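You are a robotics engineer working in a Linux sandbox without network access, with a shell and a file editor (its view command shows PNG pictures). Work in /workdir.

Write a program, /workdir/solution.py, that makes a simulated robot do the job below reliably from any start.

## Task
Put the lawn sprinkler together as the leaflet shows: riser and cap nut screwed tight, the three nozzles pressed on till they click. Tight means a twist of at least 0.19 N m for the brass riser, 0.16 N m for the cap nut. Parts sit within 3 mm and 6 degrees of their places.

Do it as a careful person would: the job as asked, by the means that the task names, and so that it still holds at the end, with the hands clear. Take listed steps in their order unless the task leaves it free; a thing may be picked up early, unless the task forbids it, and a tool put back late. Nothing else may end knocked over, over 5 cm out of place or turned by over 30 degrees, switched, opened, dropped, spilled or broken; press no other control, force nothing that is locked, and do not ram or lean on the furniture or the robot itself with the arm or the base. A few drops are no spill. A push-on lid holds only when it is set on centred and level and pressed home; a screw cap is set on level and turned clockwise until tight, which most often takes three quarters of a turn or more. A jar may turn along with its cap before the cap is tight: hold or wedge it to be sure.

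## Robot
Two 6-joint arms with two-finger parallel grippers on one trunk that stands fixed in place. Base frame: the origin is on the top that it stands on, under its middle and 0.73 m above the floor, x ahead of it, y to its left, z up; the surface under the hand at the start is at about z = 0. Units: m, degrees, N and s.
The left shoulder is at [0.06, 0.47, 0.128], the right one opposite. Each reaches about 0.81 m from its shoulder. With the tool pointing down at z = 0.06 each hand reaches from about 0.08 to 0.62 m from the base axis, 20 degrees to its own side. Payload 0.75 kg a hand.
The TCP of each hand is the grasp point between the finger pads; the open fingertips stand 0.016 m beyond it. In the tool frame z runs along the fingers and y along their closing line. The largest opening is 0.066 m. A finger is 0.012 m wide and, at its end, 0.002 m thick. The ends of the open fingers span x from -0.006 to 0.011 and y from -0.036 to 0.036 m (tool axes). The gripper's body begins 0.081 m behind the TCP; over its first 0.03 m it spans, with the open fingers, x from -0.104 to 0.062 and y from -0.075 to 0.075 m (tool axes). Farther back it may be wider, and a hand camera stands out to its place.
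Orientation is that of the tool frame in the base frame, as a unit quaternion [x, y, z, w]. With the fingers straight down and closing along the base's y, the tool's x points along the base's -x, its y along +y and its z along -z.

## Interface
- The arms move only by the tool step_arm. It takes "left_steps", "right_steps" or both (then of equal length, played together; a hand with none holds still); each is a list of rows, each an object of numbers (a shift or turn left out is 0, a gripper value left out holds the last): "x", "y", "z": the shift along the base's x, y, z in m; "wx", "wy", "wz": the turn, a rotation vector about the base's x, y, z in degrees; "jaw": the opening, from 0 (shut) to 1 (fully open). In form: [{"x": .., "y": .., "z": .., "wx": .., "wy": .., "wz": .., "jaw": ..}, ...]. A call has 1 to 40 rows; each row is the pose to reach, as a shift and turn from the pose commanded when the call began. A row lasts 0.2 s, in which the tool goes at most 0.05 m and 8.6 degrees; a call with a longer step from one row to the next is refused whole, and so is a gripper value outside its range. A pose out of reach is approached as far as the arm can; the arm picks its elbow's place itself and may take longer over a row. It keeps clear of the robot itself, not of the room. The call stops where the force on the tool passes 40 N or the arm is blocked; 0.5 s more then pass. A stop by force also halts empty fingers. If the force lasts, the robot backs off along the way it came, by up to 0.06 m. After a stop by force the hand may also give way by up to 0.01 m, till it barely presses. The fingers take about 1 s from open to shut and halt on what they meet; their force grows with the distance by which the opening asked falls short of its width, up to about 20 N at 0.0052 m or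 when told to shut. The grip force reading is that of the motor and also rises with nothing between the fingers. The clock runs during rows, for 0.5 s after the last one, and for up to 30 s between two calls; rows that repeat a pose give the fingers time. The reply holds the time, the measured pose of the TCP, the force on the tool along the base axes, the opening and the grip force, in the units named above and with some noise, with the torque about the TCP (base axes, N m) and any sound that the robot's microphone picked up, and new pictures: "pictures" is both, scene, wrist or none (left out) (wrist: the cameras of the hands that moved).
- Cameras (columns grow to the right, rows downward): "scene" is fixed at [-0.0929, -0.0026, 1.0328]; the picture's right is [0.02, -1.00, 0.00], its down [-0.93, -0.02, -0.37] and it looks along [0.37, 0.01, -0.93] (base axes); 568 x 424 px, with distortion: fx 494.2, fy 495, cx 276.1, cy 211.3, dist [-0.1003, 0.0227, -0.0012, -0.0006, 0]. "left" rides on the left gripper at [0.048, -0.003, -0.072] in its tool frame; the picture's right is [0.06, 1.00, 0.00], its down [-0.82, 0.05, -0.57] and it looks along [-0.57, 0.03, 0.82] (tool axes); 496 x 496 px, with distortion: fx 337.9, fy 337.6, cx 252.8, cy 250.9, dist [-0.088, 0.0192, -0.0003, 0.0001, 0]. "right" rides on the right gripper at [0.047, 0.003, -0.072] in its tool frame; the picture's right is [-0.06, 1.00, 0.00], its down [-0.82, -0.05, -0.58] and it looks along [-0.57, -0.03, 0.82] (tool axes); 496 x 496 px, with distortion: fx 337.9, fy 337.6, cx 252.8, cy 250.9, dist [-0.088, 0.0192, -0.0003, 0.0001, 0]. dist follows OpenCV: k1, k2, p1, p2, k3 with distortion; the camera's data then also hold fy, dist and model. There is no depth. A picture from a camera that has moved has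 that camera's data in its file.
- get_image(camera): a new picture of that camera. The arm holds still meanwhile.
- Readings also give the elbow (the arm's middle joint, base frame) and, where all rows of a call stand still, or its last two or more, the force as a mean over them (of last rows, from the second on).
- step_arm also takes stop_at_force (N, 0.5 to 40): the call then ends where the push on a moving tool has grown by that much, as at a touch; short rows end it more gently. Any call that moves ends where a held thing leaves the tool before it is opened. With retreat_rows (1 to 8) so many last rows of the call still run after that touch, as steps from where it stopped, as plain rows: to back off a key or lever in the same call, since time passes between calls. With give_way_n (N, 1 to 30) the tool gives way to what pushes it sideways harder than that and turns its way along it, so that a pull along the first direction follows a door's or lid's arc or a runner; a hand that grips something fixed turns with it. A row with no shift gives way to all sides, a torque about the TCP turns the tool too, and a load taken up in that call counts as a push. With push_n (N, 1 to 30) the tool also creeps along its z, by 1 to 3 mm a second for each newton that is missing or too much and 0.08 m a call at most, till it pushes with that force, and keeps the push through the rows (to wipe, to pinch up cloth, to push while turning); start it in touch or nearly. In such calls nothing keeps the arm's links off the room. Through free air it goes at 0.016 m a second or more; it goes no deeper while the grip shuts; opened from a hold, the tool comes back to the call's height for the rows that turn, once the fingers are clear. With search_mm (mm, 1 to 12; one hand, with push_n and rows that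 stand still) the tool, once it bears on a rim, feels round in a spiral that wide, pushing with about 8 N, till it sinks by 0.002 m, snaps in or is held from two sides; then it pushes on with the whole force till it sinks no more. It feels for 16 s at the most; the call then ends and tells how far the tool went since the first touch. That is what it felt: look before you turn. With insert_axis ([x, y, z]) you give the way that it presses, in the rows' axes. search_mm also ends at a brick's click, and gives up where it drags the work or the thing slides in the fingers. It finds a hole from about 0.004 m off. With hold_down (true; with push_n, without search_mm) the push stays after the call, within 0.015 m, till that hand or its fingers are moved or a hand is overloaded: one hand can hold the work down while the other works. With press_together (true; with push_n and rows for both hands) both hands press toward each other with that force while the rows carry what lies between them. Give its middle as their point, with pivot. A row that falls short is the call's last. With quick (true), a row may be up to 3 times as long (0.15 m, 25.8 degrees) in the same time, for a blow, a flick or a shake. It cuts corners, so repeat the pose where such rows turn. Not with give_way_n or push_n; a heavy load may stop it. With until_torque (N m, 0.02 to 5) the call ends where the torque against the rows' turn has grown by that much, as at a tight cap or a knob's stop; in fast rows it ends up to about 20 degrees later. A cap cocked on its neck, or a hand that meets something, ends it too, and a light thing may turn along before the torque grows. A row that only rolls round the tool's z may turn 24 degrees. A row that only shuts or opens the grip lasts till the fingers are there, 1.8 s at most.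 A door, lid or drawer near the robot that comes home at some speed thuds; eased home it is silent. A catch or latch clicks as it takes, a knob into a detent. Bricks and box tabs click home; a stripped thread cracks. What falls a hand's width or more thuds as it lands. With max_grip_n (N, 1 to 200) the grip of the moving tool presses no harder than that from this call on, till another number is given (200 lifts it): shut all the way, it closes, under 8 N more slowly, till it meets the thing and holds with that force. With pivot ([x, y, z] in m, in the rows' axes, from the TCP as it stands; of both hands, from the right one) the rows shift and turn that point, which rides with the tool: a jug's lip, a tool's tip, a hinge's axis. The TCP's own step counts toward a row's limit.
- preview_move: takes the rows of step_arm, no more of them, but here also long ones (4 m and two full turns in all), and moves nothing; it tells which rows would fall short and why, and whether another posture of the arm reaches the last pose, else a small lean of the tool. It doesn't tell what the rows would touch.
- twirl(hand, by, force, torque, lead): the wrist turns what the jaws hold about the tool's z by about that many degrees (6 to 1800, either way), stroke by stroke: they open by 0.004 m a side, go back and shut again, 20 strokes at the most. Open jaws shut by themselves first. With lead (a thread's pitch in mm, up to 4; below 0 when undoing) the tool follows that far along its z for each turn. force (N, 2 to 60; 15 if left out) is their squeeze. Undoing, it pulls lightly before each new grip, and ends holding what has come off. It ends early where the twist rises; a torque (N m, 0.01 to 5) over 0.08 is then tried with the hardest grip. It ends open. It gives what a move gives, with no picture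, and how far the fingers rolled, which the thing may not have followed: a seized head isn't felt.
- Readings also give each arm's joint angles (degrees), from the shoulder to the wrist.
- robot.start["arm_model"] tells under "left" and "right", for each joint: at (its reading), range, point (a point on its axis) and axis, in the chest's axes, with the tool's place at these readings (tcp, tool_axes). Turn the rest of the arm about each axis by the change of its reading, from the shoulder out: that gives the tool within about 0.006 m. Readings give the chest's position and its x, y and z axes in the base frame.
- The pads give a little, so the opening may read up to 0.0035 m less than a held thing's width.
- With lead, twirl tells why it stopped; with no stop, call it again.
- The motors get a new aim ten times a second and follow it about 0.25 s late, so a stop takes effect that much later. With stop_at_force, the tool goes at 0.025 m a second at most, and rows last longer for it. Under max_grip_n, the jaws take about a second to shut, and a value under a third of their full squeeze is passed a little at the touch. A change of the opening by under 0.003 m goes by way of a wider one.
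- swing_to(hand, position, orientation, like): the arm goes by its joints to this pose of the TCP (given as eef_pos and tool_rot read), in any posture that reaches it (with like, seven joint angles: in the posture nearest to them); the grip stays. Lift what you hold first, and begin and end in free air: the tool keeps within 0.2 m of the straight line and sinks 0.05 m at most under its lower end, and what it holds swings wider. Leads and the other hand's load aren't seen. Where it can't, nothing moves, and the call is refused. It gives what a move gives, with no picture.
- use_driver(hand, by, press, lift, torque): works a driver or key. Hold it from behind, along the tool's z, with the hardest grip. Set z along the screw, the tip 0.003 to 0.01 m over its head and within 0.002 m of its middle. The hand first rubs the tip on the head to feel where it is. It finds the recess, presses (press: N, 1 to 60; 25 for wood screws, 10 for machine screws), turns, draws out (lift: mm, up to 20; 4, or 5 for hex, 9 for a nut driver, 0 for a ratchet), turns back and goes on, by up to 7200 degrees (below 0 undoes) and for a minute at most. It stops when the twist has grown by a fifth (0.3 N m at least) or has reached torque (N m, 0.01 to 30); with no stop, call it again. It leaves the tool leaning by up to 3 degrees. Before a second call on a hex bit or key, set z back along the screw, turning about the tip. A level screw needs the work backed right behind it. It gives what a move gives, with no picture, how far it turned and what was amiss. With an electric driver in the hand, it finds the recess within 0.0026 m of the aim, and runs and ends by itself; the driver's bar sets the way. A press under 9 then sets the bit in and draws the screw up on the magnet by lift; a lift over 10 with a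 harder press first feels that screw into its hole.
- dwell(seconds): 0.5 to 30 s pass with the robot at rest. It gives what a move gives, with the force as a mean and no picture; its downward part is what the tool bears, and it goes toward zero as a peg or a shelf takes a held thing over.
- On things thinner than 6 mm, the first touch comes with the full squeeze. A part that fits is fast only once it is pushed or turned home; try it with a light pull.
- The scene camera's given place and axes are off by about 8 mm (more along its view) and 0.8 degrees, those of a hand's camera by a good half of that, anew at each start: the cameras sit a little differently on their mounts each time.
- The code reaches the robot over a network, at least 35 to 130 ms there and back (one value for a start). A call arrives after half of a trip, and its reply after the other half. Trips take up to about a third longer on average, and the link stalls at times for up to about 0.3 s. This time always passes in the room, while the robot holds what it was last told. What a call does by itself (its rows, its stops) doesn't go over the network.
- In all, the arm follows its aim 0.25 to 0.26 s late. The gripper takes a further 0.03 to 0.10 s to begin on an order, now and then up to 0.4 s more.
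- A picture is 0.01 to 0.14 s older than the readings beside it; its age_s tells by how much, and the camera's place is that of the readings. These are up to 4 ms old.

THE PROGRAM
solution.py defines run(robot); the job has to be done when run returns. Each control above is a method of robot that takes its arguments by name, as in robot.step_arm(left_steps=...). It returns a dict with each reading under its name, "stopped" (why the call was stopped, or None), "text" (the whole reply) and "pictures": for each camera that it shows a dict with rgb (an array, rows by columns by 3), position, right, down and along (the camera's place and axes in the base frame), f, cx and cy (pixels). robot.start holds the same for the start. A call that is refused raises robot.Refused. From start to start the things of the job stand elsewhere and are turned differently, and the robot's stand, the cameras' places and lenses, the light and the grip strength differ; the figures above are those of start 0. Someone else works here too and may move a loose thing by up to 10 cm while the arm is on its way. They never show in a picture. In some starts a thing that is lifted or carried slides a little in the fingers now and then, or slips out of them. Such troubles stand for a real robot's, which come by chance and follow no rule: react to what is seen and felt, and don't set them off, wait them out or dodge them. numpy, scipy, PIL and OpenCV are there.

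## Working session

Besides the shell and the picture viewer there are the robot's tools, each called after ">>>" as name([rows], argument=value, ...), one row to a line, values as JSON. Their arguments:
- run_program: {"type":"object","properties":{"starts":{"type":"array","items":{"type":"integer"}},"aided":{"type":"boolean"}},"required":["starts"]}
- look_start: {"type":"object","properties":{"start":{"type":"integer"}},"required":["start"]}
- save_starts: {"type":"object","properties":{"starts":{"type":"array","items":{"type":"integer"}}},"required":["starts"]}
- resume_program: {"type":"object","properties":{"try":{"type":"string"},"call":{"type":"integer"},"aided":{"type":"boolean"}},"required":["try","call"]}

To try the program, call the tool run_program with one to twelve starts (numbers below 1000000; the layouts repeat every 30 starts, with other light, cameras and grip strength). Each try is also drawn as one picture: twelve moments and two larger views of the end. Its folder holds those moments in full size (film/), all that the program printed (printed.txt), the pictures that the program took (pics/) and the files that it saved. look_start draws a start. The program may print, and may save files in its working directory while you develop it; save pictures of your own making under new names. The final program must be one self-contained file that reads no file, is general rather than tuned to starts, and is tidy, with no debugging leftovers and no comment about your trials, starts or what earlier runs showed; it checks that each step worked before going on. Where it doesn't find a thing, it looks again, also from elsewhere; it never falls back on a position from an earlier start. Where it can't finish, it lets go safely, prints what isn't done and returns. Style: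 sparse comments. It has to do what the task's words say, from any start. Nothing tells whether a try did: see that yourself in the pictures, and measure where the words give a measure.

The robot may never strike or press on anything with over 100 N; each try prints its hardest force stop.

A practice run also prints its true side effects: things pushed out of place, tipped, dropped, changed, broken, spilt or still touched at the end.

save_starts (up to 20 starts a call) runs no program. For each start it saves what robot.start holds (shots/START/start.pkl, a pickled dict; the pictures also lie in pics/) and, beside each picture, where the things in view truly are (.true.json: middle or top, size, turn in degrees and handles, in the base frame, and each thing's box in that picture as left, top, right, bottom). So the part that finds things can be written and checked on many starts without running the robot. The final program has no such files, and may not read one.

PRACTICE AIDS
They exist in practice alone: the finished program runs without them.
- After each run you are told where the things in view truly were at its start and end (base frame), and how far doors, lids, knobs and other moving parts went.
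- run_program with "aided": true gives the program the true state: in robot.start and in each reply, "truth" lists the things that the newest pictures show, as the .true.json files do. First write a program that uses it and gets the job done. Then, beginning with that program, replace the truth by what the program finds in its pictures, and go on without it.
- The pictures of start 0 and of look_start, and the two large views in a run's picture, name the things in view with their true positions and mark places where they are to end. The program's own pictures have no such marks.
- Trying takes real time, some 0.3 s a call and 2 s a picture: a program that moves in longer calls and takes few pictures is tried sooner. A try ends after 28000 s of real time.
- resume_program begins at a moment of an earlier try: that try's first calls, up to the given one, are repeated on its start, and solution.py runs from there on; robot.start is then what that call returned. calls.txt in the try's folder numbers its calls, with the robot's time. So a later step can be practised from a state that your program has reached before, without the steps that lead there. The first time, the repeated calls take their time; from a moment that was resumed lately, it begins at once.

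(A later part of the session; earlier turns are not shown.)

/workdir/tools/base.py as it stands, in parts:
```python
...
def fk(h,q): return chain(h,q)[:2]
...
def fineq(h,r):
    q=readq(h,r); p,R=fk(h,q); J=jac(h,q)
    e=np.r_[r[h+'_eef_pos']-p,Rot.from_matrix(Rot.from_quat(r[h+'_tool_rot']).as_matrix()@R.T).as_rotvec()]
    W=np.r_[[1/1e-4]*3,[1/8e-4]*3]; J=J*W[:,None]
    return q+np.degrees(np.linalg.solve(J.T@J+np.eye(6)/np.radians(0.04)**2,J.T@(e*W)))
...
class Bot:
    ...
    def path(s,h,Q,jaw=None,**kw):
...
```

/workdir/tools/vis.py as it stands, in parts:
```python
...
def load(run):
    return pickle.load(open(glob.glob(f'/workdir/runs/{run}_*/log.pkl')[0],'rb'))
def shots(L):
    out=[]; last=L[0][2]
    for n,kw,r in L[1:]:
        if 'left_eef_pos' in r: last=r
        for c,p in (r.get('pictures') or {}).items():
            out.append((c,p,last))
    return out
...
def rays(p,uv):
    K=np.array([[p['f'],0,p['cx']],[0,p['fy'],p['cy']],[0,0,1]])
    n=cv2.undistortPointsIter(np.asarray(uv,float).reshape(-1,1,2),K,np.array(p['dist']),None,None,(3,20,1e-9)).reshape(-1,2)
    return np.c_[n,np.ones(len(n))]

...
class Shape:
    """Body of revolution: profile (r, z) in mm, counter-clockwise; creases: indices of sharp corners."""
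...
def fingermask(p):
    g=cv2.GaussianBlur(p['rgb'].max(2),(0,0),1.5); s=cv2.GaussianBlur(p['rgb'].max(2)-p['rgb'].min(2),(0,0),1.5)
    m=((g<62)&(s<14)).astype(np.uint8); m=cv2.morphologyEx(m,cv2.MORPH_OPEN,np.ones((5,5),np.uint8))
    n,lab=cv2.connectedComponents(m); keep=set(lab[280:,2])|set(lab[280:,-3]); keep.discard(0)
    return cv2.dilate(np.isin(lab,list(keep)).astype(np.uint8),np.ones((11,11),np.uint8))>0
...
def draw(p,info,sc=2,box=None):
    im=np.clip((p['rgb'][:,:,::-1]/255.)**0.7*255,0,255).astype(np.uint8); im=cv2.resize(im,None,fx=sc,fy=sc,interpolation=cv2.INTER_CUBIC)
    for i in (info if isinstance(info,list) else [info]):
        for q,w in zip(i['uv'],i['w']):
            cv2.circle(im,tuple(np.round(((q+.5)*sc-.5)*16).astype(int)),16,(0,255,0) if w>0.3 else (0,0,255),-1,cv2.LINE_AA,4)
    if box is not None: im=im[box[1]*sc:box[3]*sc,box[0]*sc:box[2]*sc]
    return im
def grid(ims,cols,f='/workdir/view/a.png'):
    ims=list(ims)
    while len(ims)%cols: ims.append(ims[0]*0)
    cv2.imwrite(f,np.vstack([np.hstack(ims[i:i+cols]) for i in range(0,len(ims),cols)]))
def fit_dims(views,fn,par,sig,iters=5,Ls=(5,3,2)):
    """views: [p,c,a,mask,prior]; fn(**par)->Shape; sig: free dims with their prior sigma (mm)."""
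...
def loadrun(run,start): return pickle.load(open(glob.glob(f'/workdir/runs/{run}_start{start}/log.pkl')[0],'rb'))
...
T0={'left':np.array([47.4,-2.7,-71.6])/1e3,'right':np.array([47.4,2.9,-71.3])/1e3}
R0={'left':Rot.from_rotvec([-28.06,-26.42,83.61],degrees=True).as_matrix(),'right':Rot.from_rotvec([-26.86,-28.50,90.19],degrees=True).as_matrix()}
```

View /workdir/view/a.png

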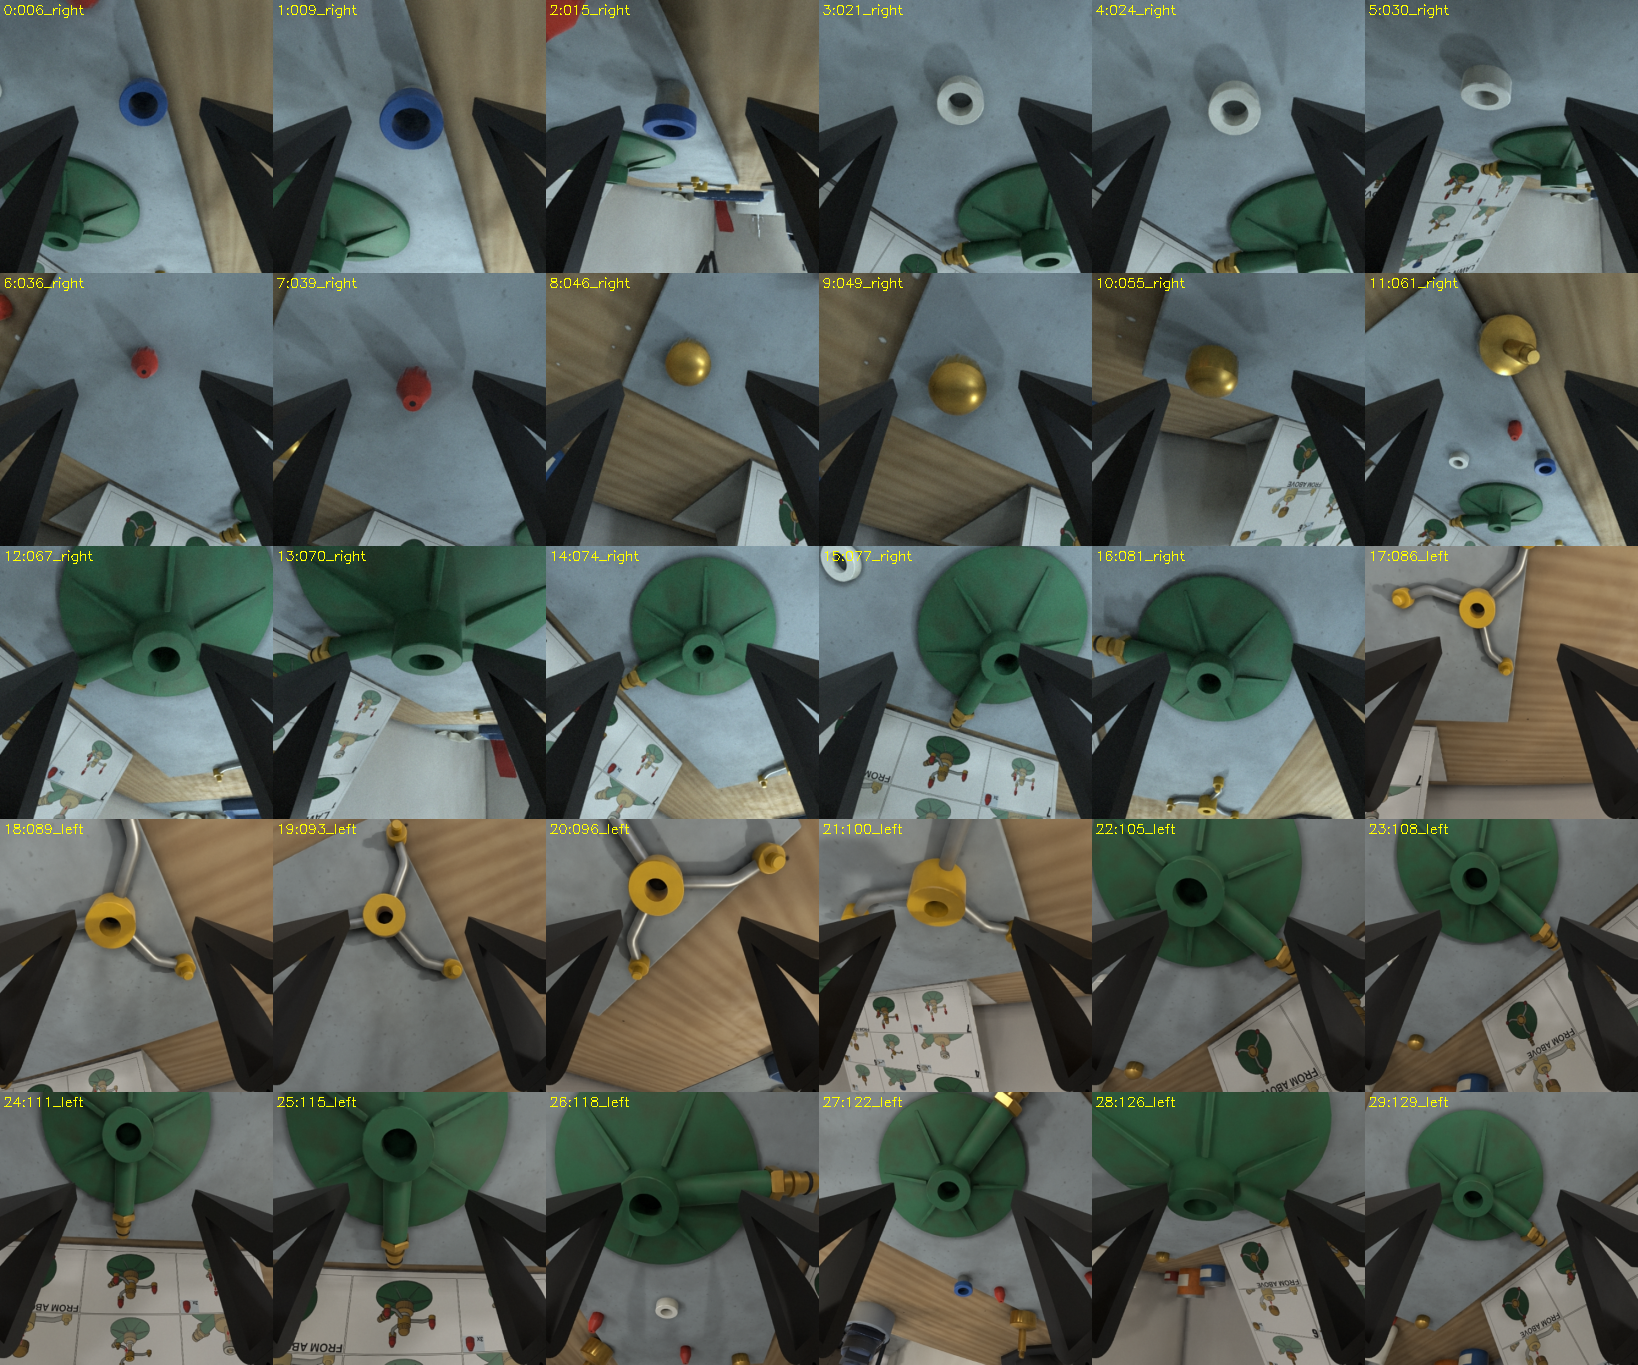

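```bash
cd /workdir; cat > /tmp/rot.py <<'E'
import sys; sys.path.insert(0,'/workdir/tools')
from vis import *; from kin import *
CAL=pickle.load(open('/tmp/calib.pkl','rb'))
S=shots(loadrun('005',0))
ims=[]
for i in (17,18,19,20,21,11):
    h,p,l=S[i]; im=np.clip((p['rgb'][:,:,::-1]/255.)**0.7*255,0,255).astype(np.uint8)[:330]
    ims.append(cv2.resize(im,None,fx=1.3,fy=1.3,interpolation=cv2.INTER_CUBIC))
grid(ims,3)
E
python3 /tmp/rot.py; python3 - <<'E'
import json,numpy as np
for n in range(30):
    T=[]
    for c in ('scene','left','right'):
        for t in json.load(open(f'/workdir/shots/{n}/pics/000_{c}.true.json'))['things']:
            if not any(u['name']==t['name'] and u['centre']==t['centre'] for u in T): T.append(t)
    f=[t for t in T if t['name']=='sprinkler foot'][0]['centre'][1]
    s=''
    for t in T:
        k={'grit screen':'S','bearing bush':'B','three-arm rotor':'Ro','brass riser':'Ri','cap nut':'C','arm nozzle':'N'}.get(t['name'])
        if k: s+=f" {k}({t['centre'][0]*100:.0f},{t['centre'][1]*100:.0f}{',t%d'%t['tilt'] if t['tilt'] else ''})"
    print(n,f,s)
E
```

```text
0 0.03  S(24,-8) B(35,-12) Ro(32,35) Ri(20,-24,t20) C(46,-28) N(36,-24) N(41,-35) N(25,-15)
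1 0.03  S(28,18) B(24,10) Ro(35,32) Ri(18,-14) C(35,-28) N(27,-24) N(54,-22,t90) N(32,-17)
2 -0.02  S(21,-27) B(29,-18) Ro(28,19) Ri(20,-5,t21) C(23,-39) N(36,-40) N(44,-18) N(49,-26)
3 0.03  S(34,-34) B(39,-31) Ro(36,34) Ri(49,-42,t111) C(40,-22) N(23,4) N(30,-11) N(32,-18)
4 0.13  S(28,-24) B(45,-23,t37) Ro(40,44) Ri(38,-3) C(23,5) N(26,-13) N(30,-10) N(21,-21)
5 0.03  S(24,11) B(38,-29) Ro(38,32) Ri(19,-17) C(41,-14) N(34,-24) N(18,-33,t112) N(48,-19)Traceback (most recent call last):
  File "<stdin>", line 7, in <module>
IndexError: list index out of range
```

View /workdir/view/a.png

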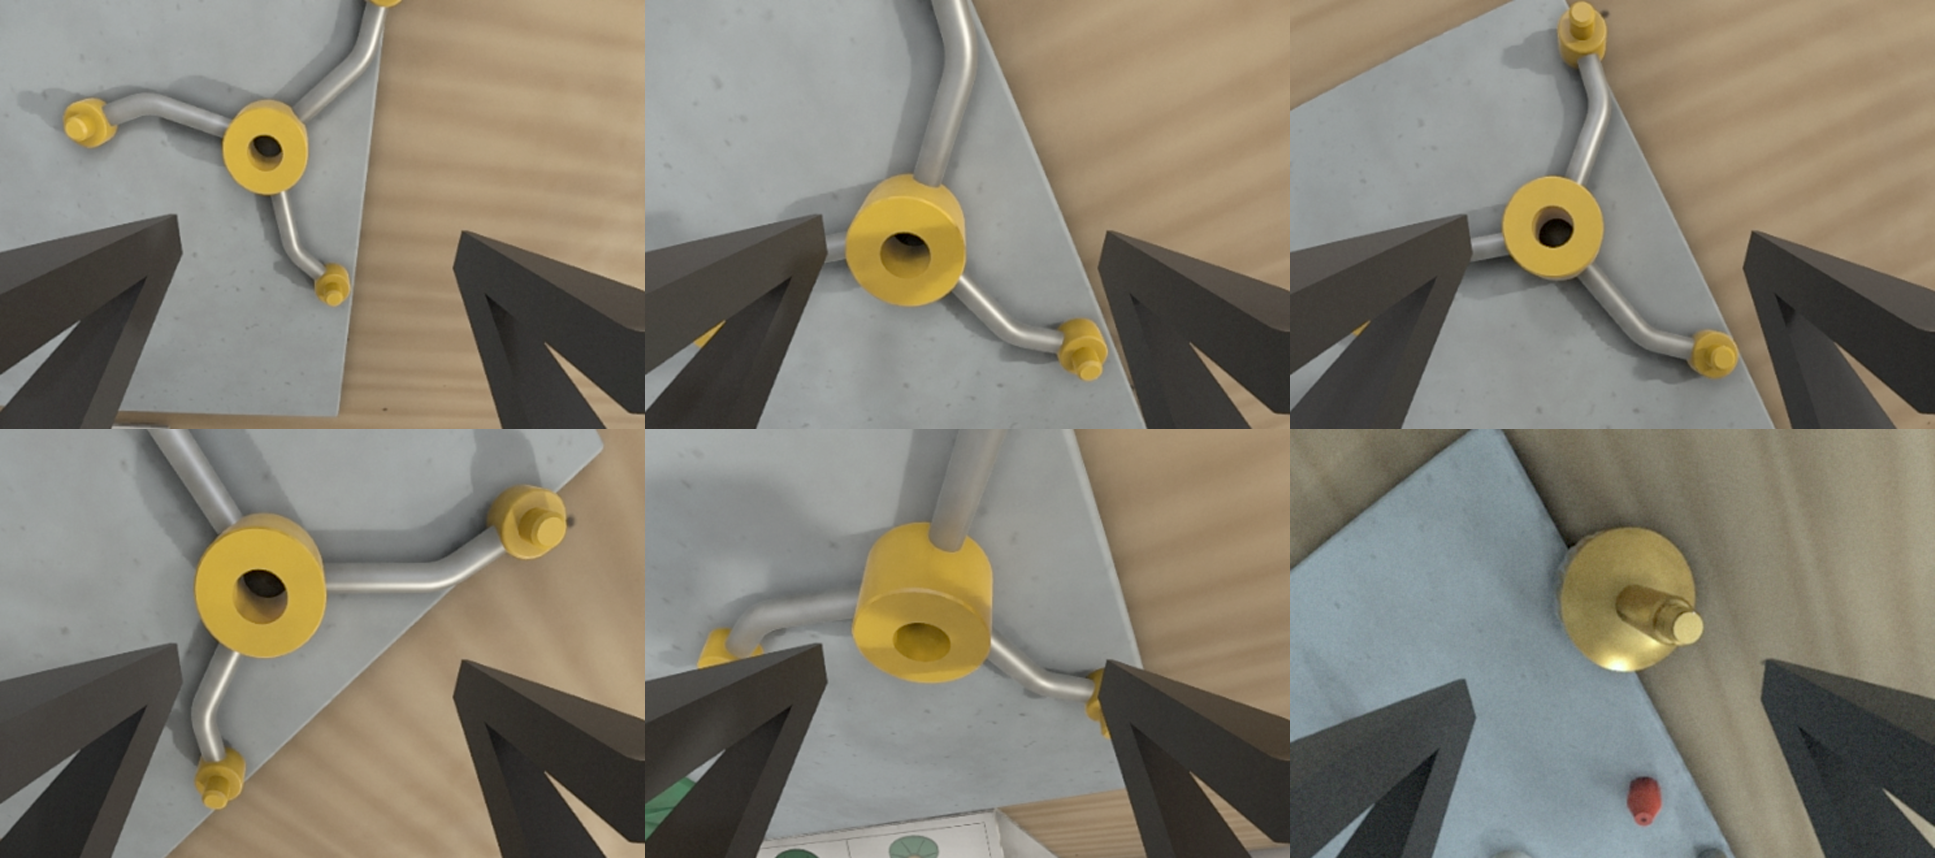

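```bash
cd /workdir; cat > /tmp/rot.py <<'E'
import sys; sys.path.insert(0,'/workdir/tools')
from vis import *; from kin import *
CAL=pickle.load(open('/tmp/calib.pkl','rb'))
S=shots(loadrun('005',0))
def cam(i):
    h,p,l=S[i]; y=CAL[0,h]; t,R=fk(h,fineq(h,l)+y[:6]); return p,t+R@(T0[h]+y[6:9]/1e3)+y[12:15]/1e3,R@R0[h]@Rot.from_rotvec(y[9:12],degrees=True).as_matrix()
def back(i,uv,z):
    p,pc,Rc=cam(i); d=Rc@rays(p,np.array(uv)/1.3)[0]; return pc+d*(z-pc[2])/d[2]
def hub(r=16,H=25,ri=7): return Shape([(ri,0),(r,0),(r,H),(ri,H)],creases=(2,3))
def spig(r=9,z1=12,rs=4.5,H=22): return Shape([(0,0),(r,0),(r,z1),(rs,z1),(rs,H),(0,H)],creases=(2,3,4))
hp={17:(265,152),18:(905-645,250),19:(1553-1290,228),20:(261,592-429),21:(922-645,636-429)}
V=[]
for i,uv in hp.items():
    X=back(i,uv,0.037); print(i,X); p,pc,Rc=cam(i); V.append([p,Rc.T@(X-[0,0,.025]-pc),Rc[2].copy(),fingermask(p),[.003,.003,.001,.003,.003]])
par,infos=fit_dims(V,hub,dict(r=16,H=25,ri=7),dict(r=2,ri=1,H=.3),6)
C={}
for i,v in zip(hp,V):
    p,pc,Rc=cam(i); C[i]=pc+Rc@v[1]; print(i,C[i],Rc@v[2])
sp=[(17,(77,128)),(17,(334,297)),(18,(1090-645,369)),(19,(1582-1290,14)),(19,(1722-1290,358)),(20,(548,531-429)),(20,(215,799-429))]
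W=[]
for i,uv in sp:
    X=back(i,uv,0.034); print(i,X); p,pc,Rc=cam(i); W.append([p,Rc.T@(X-[0,0,.022]-pc),Rc[2].copy(),fingermask(p),[.003,.003,.001,.003,.003]])
par,inf2=fit_dims(W,spig,dict(r=9,z1=12,rs=4.5,H=22),dict(r=2,z1=3,rs=1,H=3),8)
for (i,_),v in zip(sp,W):
    p,pc,Rc=cam(i); d=pc+Rc@v[1]-C[i]; print(i,d,np.hypot(*d[:2]),np.degrees(np.arctan2(d[1],d[0])))
ims=[]
for v,inf in list(zip(V,infos))+list(zip(W,inf2)):
    uv=inf['uv']; c=(uv.min(0)+uv.max(0))/2; r=np.ptp(uv,axis=0).max()/2+12; im=draw(v[0],inf,4)
    ims.append(cv2.resize(cv2.getRectSubPix(im,(int(r*8),int(r*8)),tuple(c*4)),(280,280),interpolation=cv2.INTER_AREA))
grid(ims,6)
E
python3 /tmp/rot.py; ls shots/6/pics; ls /workdir/pics | head; python3 - <<'E'
import json,numpy as np,glob
for n in range(6,30):
    T=[]
    for c in ('scene','left','right'):
        for t in json.load(open(f'/workdir/shots/{n}/pics/000_{c}.true.json'))['things']:
            if not any(u['name']==t['name'] and u['centre']==t['centre'] for u in T): T.append(t)
    f=[t for t in T if t['name']=='grey work board']; f=f[0]['centre'][1] if f else None
    s=''
    for t in T:
        k={'grit screen':'S','bearing bush':'B','three-arm rotor':'Ro','brass riser':'Ri','cap nut':'C','arm nozzle':'N'}.get(t['name'])
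        if k: s+=f" {k}({t['centre'][0]*100:.0f},{t['centre'][1]*100:.0f}{',t%d'%t['tilt'] if t['tilt'] else ''})"
    print(n,f,s)
E
```

```text
17 [0.3174 0.3313 0.037 ]
18 [0.3167 0.3322 0.037 ]
19 [0.318  0.3313 0.037 ]
20 [0.3167 0.3306 0.037 ]
21 [0.3166 0.333  0.037 ]
{'r': (17.71, 0.03), 'ri': (6.97, 0.02), 'H': (24.27, 0.11)}
17 [0.318 0.331 0.013] [0.0001 0.0009 1.    ]
18 [0.317  0.3323 0.015 ] [0.0007 0.     1.    ]
19 [0.3169 0.3315 0.013 ] [0.0005 0.0008 1.    ]
20 [0.317  0.3306 0.0155] [0.0002 0.0001 1.    ]
21 [0.3166 0.3329 0.0141] [-0.0021  0.0015  1.    ]
17 [0.3127 0.2515 0.034 ]
17 [0.389  0.3677 0.034 ]
18 [0.3897 0.3683 0.034 ]
19 [0.2502 0.3758 0.034 ]
19 [0.3892 0.3675 0.034 ]
20 [0.2504 0.3756 0.034 ]
20 [0.3897 0.3677 0.034 ]
{'r': (9.27, 0.03), 'z1': (12.73, 0.12), 'rs': (4.6, 0.02), 'H': (21.98, 0.12)}
17 [-0.0051 -0.0798 -0.0002] 0.07992407284947349 -93.67759753839725
17 [ 0.0718  0.0361 -0.0019] 0.0803894314768397 26.682748995459782
18 [ 0.0735  0.0354 -0.0036] 0.0815712131349273 25.758286895733104
19 [-0.067   0.0439 -0.0009] 0.08015248698490357 146.7525866325409
19 [ 0.0722  0.0358 -0.0005] 0.0805287692733864 26.368597026747622
20 [-0.0667  0.0447 -0.0037] 0.08027431519454661 146.19516313382684
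20 [ 0.0737  0.0371 -0.0045] 0.08248259544497158 26.70573026128568
000_left.json
000_left.png
000_left.true.json
000_right.json
000_right.png
000_right.true.json
000_scene.json
000_scene.png
000_scene.true.json
6 None  S(26,-32) B(49,-28) Ro(29,30) Ri(46,-16) C(19,-29) N(38,-29) N(31,-30) N(43,-23)
7 -0.07  S(21,-27) B(25,-8) Ro(34,24) Ri(35,-34) C(28,-18) N(42,-29) N(24,-12) N(35,-44)
8 0.13  S(39,-15) B(44,-16) Ro(28,38) Ri(20,-13,t16) C(32,-24) N(44,-23) N(26,-24) N(21,-3)
9 0.13  S(20,4) B(56,-20) Ro(29,39) Ri(38,-3) C(50,-13) N(43,-2) N(21,-2) N(33,-10)
10 0.13  S(49,-12) B(48,1) Ro(31,38) Ri(28,-24,t27) C(43,-25) N(38,-20) N(43,2) N(20,8)
11 -0.02  S(18,-23) B(31,-26) Ro(35,29) Ri(37,-33) C(28,-38) N(23,-10) N(56,-36,t112) N(42,-40)
12 0.03  S(25,-9) B(12,-19) Ro(33,26) Ri(38,-13) C(47,-30) N(26,-24) N(29,-31) N(32,-17)
13 -0.02  S(21,-22) B(38,-32) Ro(31,18) Ri(13,-5,t111) C(47,-30) N(41,-24) N(47,-22) N(47,-38)
14 0.13  S(38,-24) B(19,-24) Ro(37,42) Ri(29,-20) C(44,-13) N(18,-10,t180) N(39,-1) N(21,5)
15 0.13  S(24,16) B(38,-25) Ro(39,35) Ri(42,-8) C(31,-13) N(37,-20) N(20,8) N(25,-3)
16 -0.07  S(30,-24) B(35,-45) Ro(36,19) Ri(53,-35) C(38,-21) N(41,-41) N(44,-34) N(25,-17)
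17 -0.02  S(35,-27) B(23,-17) Ro(25,19) Ri(48,-32) C(24,-4) N(49,-27) N(24,-37) N(31,-24)
18 -0.07  S(21,-23) B(57,-36) Ro(36,22) Ri(46,-37) C(46,-22) N(24,-37) N(48,-29) N(20,-12)
19 0.08  S(44,-29) B(29,-10) Ro(32,37) Ri(19,-13,t15) C(44,-8) N(41,-18) N(36,-21) N(54,-16)
20 0.13  S(52,-14) B(47,-20) Ro(35,33) Ri(37,-4) C(25,5) N(19,-8) N(20,-20) N(34,-26,t112)
21 0.03  S(35,-10) B(48,-12) Ro(33,24) Ri(42,-16) C(25,-10) N(44,-29) N(31,-28) N(21,0)
22 0.03  S(38,-24) B(24,-6) Ro(33,35) Ri(31,-22) C(24,-31) N(19,-24) N(40,-16) N(24,-20)
23 0.03  S(24,-6) B(11,-10) Ro(28,24) Ri(32,-16) C(49,-39,t87) N(26,-20) N(31,-30) N(19,-10,t112)
24 None  S(33,-36) B(35,-19) Ro(34,28) Ri(48,-19) C(43,-39) N(28,-32) N(24,-33) N(24,-13)
25 0.03  S(39,-31) B(47,-16) Ro(30,29) Ri(49,-28) C(41,-16) N(19,-6) N(25,-1) N(34,-11)
26 0.03  S(29,-34) B(20,3) Ro(40,32) Ri(39,-35,t17) C(19,-21) N(48,-24) N(33,-27) N(21,-17)
27 0.03  S(33,-16) B(34,-23) Ro(28,31) Ri(19,-15) C(21,-5) N(40,-8) N(29,-32) N(28,-10)
28 0.03  S(50,-29) B(40,-30) Ro(25,23) Ri(46,18) C(41,-25) N(26,-34) N(34,-27) N(23,-7)
29 0.03  S(49,-18) B(39,-34) Ro(26,28) Ri(24,-29) C(48,-27) N(30,-27) N(28,-13) N(23,2)
```

View /workdir/view/a.png

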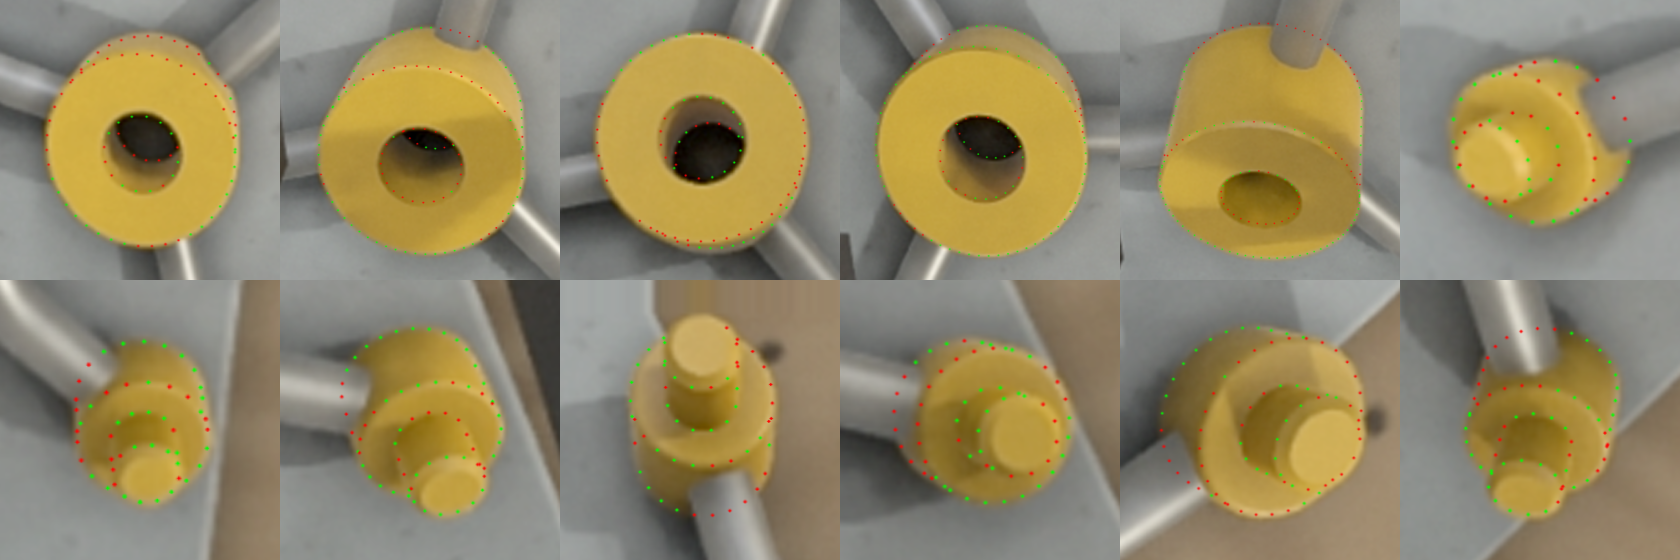

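```bash
cd /workdir; cat > /tmp/cr.py <<'E'
import sys; sys.path.insert(0,'/workdir/tools')
from vis import *; from kin import *
L=loadrun('008',0)
print(L[2][2].keys(), L[3][2].keys()); print(L[2][2]['text'][:900])
q0=None
for n,kw,r in L[:70]:
    if 'left_eef_pos' in r:
        q=fineq('right',r); 
        if q0 is None or (kw and 'right_steps' in kw): q0=q
        if kw and 'right_steps' in kw and r['time_s']>10: break
        print(r['time_s'],(q-q0).round(2),r['right_eef_pos'])
k=0
for n,kw,r in L[::-1][:8][::-1]:
    if 'left_eef_pos' in r: print(r['time_s'],fineq('right',r).round(2),r['right_eef_pos'])
E
python3 /tmp/cr.py; cat /tmp/lag.py; cat exp3.py
```

```text
dict_keys(['stopped', 'text', 'time_s', 'left_eef_pos', 'left_tool_rot', 'left_ft_force', 'left_ft_torque', 'left_grip_width', 'left_grip_force', 'left_joint angles', 'left_elbow', 'right_eef_pos', 'right_tool_rot', 'right_ft_force', 'right_ft_torque', 'right_grip_width', 'right_grip_force', 'right_joint angles', 'right_elbow', "left joints allow a turn about the tool's z of", 'chest position', 'chest axes', 'truth', 'pictures']) dict_keys(['stopped', 'text', 'taken', 'truth', 'pictures'])
time_s: 4.0
left_eef_pos: [0.2169, 0.2006, 0.2112]
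left_tool_rot: [0.412, 0.91, -0.021, 0.031]
left_ft_force: [4.4, -7.0, 3.2]
left_ft_torque: [0.15, 0.18, 0.03]
left_grip_width: 0.066
left_grip_force: 0.1
left_joint angles: [59.8, -11.6, 0.0, 106.1, -0.1, 81.3, 11.1]
left_elbow: [0.0591, 0.4719, 0.434]
right_eef_pos: [0.1992, -0.352, 0.2641]
right_tool_rot: [0.0, 1.0, 0.007, 0.005]
right_ft_force: [3.6, 3.9, 4.3]
right_ft_torque: [-0.24, 0.12, -0.06]
right_grip_width: 0.066
right_grip_force: 0.0
right_joint angles: [40.0, -33.6, 0.0, 113.4, 0.2, 99.2, 40.0]
right_elbow: [-0.0292, -0.545, 0.411]
left joints allow a turn about the tool's z of: [180.0, -160.0]
chest position: [-0.0001, -0.0001, 0.1281]
chest axes: [[1.0, 0.0, 0.0], [0.0, 1.0, 0.0], [0.0, 0.0, 1.0]]
0.0 [0. 0. 0. 0. 0. 0.] [0.2906, -0.2001, 0.3076]
1.8 [0. 0. 0. 0. 0. 0.] [0.1998, -0.3517, 0.2649]
4.0 [ 0.   -0.09  0.2   0.04 -0.02  0.  ] [0.1992, -0.352, 0.2641]
5.2 [-0.02 -0.1   0.25  0.08 -0.05 -0.  ] [0.1992, -0.352, 0.2639]
7.0 [-0.02 -0.11  0.28  0.07 -0.04 -0.  ] [0.1991, -0.3521, 0.2638]
7.9 [-0.01 -0.13  0.31  0.08 -0.08 -0.  ] [0.199, -0.3521, 0.2637]
8.9 [-0.01 -0.13  0.32  0.08 -0.09 -0.  ] [0.199, -0.3521, 0.2636]
12.4 [-0.05 -0.2   0.41  0.05 -0.11 -0.02] [0.199, -0.3525, 0.2634]
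15.0 [-0.09 -0.2   0.42  0.08 -0.11 -0.03] [0.1989, -0.3525, 0.2633]
16.5 [-0.1  -0.21  0.43  0.07 -0.1  -0.04] [0.1989, -0.3526, 0.2633]
17.7 [-0.09 -0.24  0.46  0.08 -0.11 -0.03] [0.1988, -0.3526, 0.2633]
19.2 [-0.09 -0.23  0.47  0.08 -0.12 -0.03] [0.1988, -0.3526, 0.2632]
21.1 [-0.09 -0.23  0.47  0.08 -0.12 -0.03] [0.1988, -0.3526, 0.2632]
24.9 [-0.1  -0.26  0.48  0.11 -0.13 -0.03] [0.1987, -0.3526, 0.2632]
26.3 [-0.1  -0.27  0.49  0.1  -0.13 -0.04] [0.1987, -0.3527, 0.2632]
28.4 [-0.1  -0.3   0.51  0.1  -0.15 -0.04] [0.1987, -0.3527, 0.2631]
32.2 [-0.1  -0.32  0.54  0.11 -0.18 -0.03] [0.1986, -0.3527, 0.2631]
33.5 [-0.1  -0.32  0.54  0.11 -0.18 -0.03] [0.1986, -0.3527, 0.2631]
34.7 [-0.1  -0.32  0.54  0.11 -0.18 -0.03] [0.1986, -0.3527, 0.2631]
36.8 [-0.1  -0.32  0.52  0.11 -0.17 -0.03] [0.1986, -0.3527, 0.2632]
65.5 [50.58 15.6  88.36  1.1  76.76 10.7 ] [0.3281, -0.138, 0.1289]
66.8 [50.41 15.3  88.81  1.23 76.4  10.22] [0.3281, -0.1392, 0.1289]
68.0 [50.39 15.29 88.79  1.39 76.44 10.24] [0.3278, -0.139, 0.129]
70.1 [ 41.49 -32.49 112.67  -0.5   99.6   41.4 ] [0.2001, -0.3484, 0.2645]
import sys; sys.path.insert(0,'/workdir/tools')
from vis import *; from kin import *
from scipy.optimize import least_squares
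exec(open('/tmp/cal.py').read().split('def grav')[1].split('def run')[0].join(['def grav','']))
for run,st in (('008',0),('008',7),('008',9),('008',2),('005',0)):
  L=loadrun(run,st)
  for h in SH:
    p=np.array(L[0][2][h+'_eef_pos']); R=DOWN.copy(); O=[]; qp=fineq(h,L[0][2])
    for n,kw,r in L[1:]:
        if n=='step_arm' and h+'_steps' in kw and 'x' in kw[h+'_steps'][-1]:
            if 'out of reach' in r['text']: break
            row=kw[h+'_steps'][-1]; p=p+[row[k] for k in 'xyz']; R=Rot.from_rotvec([row[k] for k in('wx','wy','wz')],degrees=True).as_matrix()@R
            q=fineq(h,r); d=q-qp; qp=q
            if q[2]>35: O.append((p,R,q,d,grav(h,q)))
    if len(O)<8: continue
    def res(x):
        return np.array([(ik(h,p+x[:3]/1e3,R,q)-q-np.sign(d)*x[3:9]+np.r_[0,x[9:13],0]*g)*(abs(d)>.5) for p,R,q,d,g in O])
    r=least_squares(lambda x:np.r_[res(x).ravel()/.2,x/np.r_[[10]*3,[2]*10]],np.zeros(13),loss='soft_l1'); x=r.x
    print(st,h[0],len(O),'p0',x[:3].round(1),'band',x[3:9].round(2),'sag',x[9:].round(2),'rms',res(x).std(0).round(2))
def run(robot):
    b = Bot(robot)
    try:
        h='left'
        b.goto('right',[0.25,-0.3,0.25],DOWN)
        b.goto(h,[0.35,0.055,0.15],rz(-53)@DOWN,it=2)
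        p0,R0=b.pose(h); cmd=np.zeros(6)
        u=rz(-53)
        def show(tag):
            p,R=b.pose(h)
            print(tag,'cmd',cmd.round(1),'got',np.r_[u.T@(p-p0)*1000,u.T@Rot.from_matrix(R@R0.T).as_rotvec(degrees=True)].round(1),b.last[h+'_joint angles'],b.last[h+'_ft_force'])
        b.pic(h)
        for ax in (1,0,2,3,4,5):
            for k,d in enumerate([1,1,1,1,2,2,-1,-1,-1,-1,-2,-2,-2,-2,-4,8]):
                v=np.zeros(6); v[ax]=d*(1 if ax<3 else 0.7); cmd+=v
                b.rel(h,u@v[:3]/1000,u@v[3:]); show(ax)
                if k in (5,9,14,15): b.pic(h)
        for k in range(3):
            b.call('dwell',seconds=1); show('dwell')
    finally:
        b.save()
```

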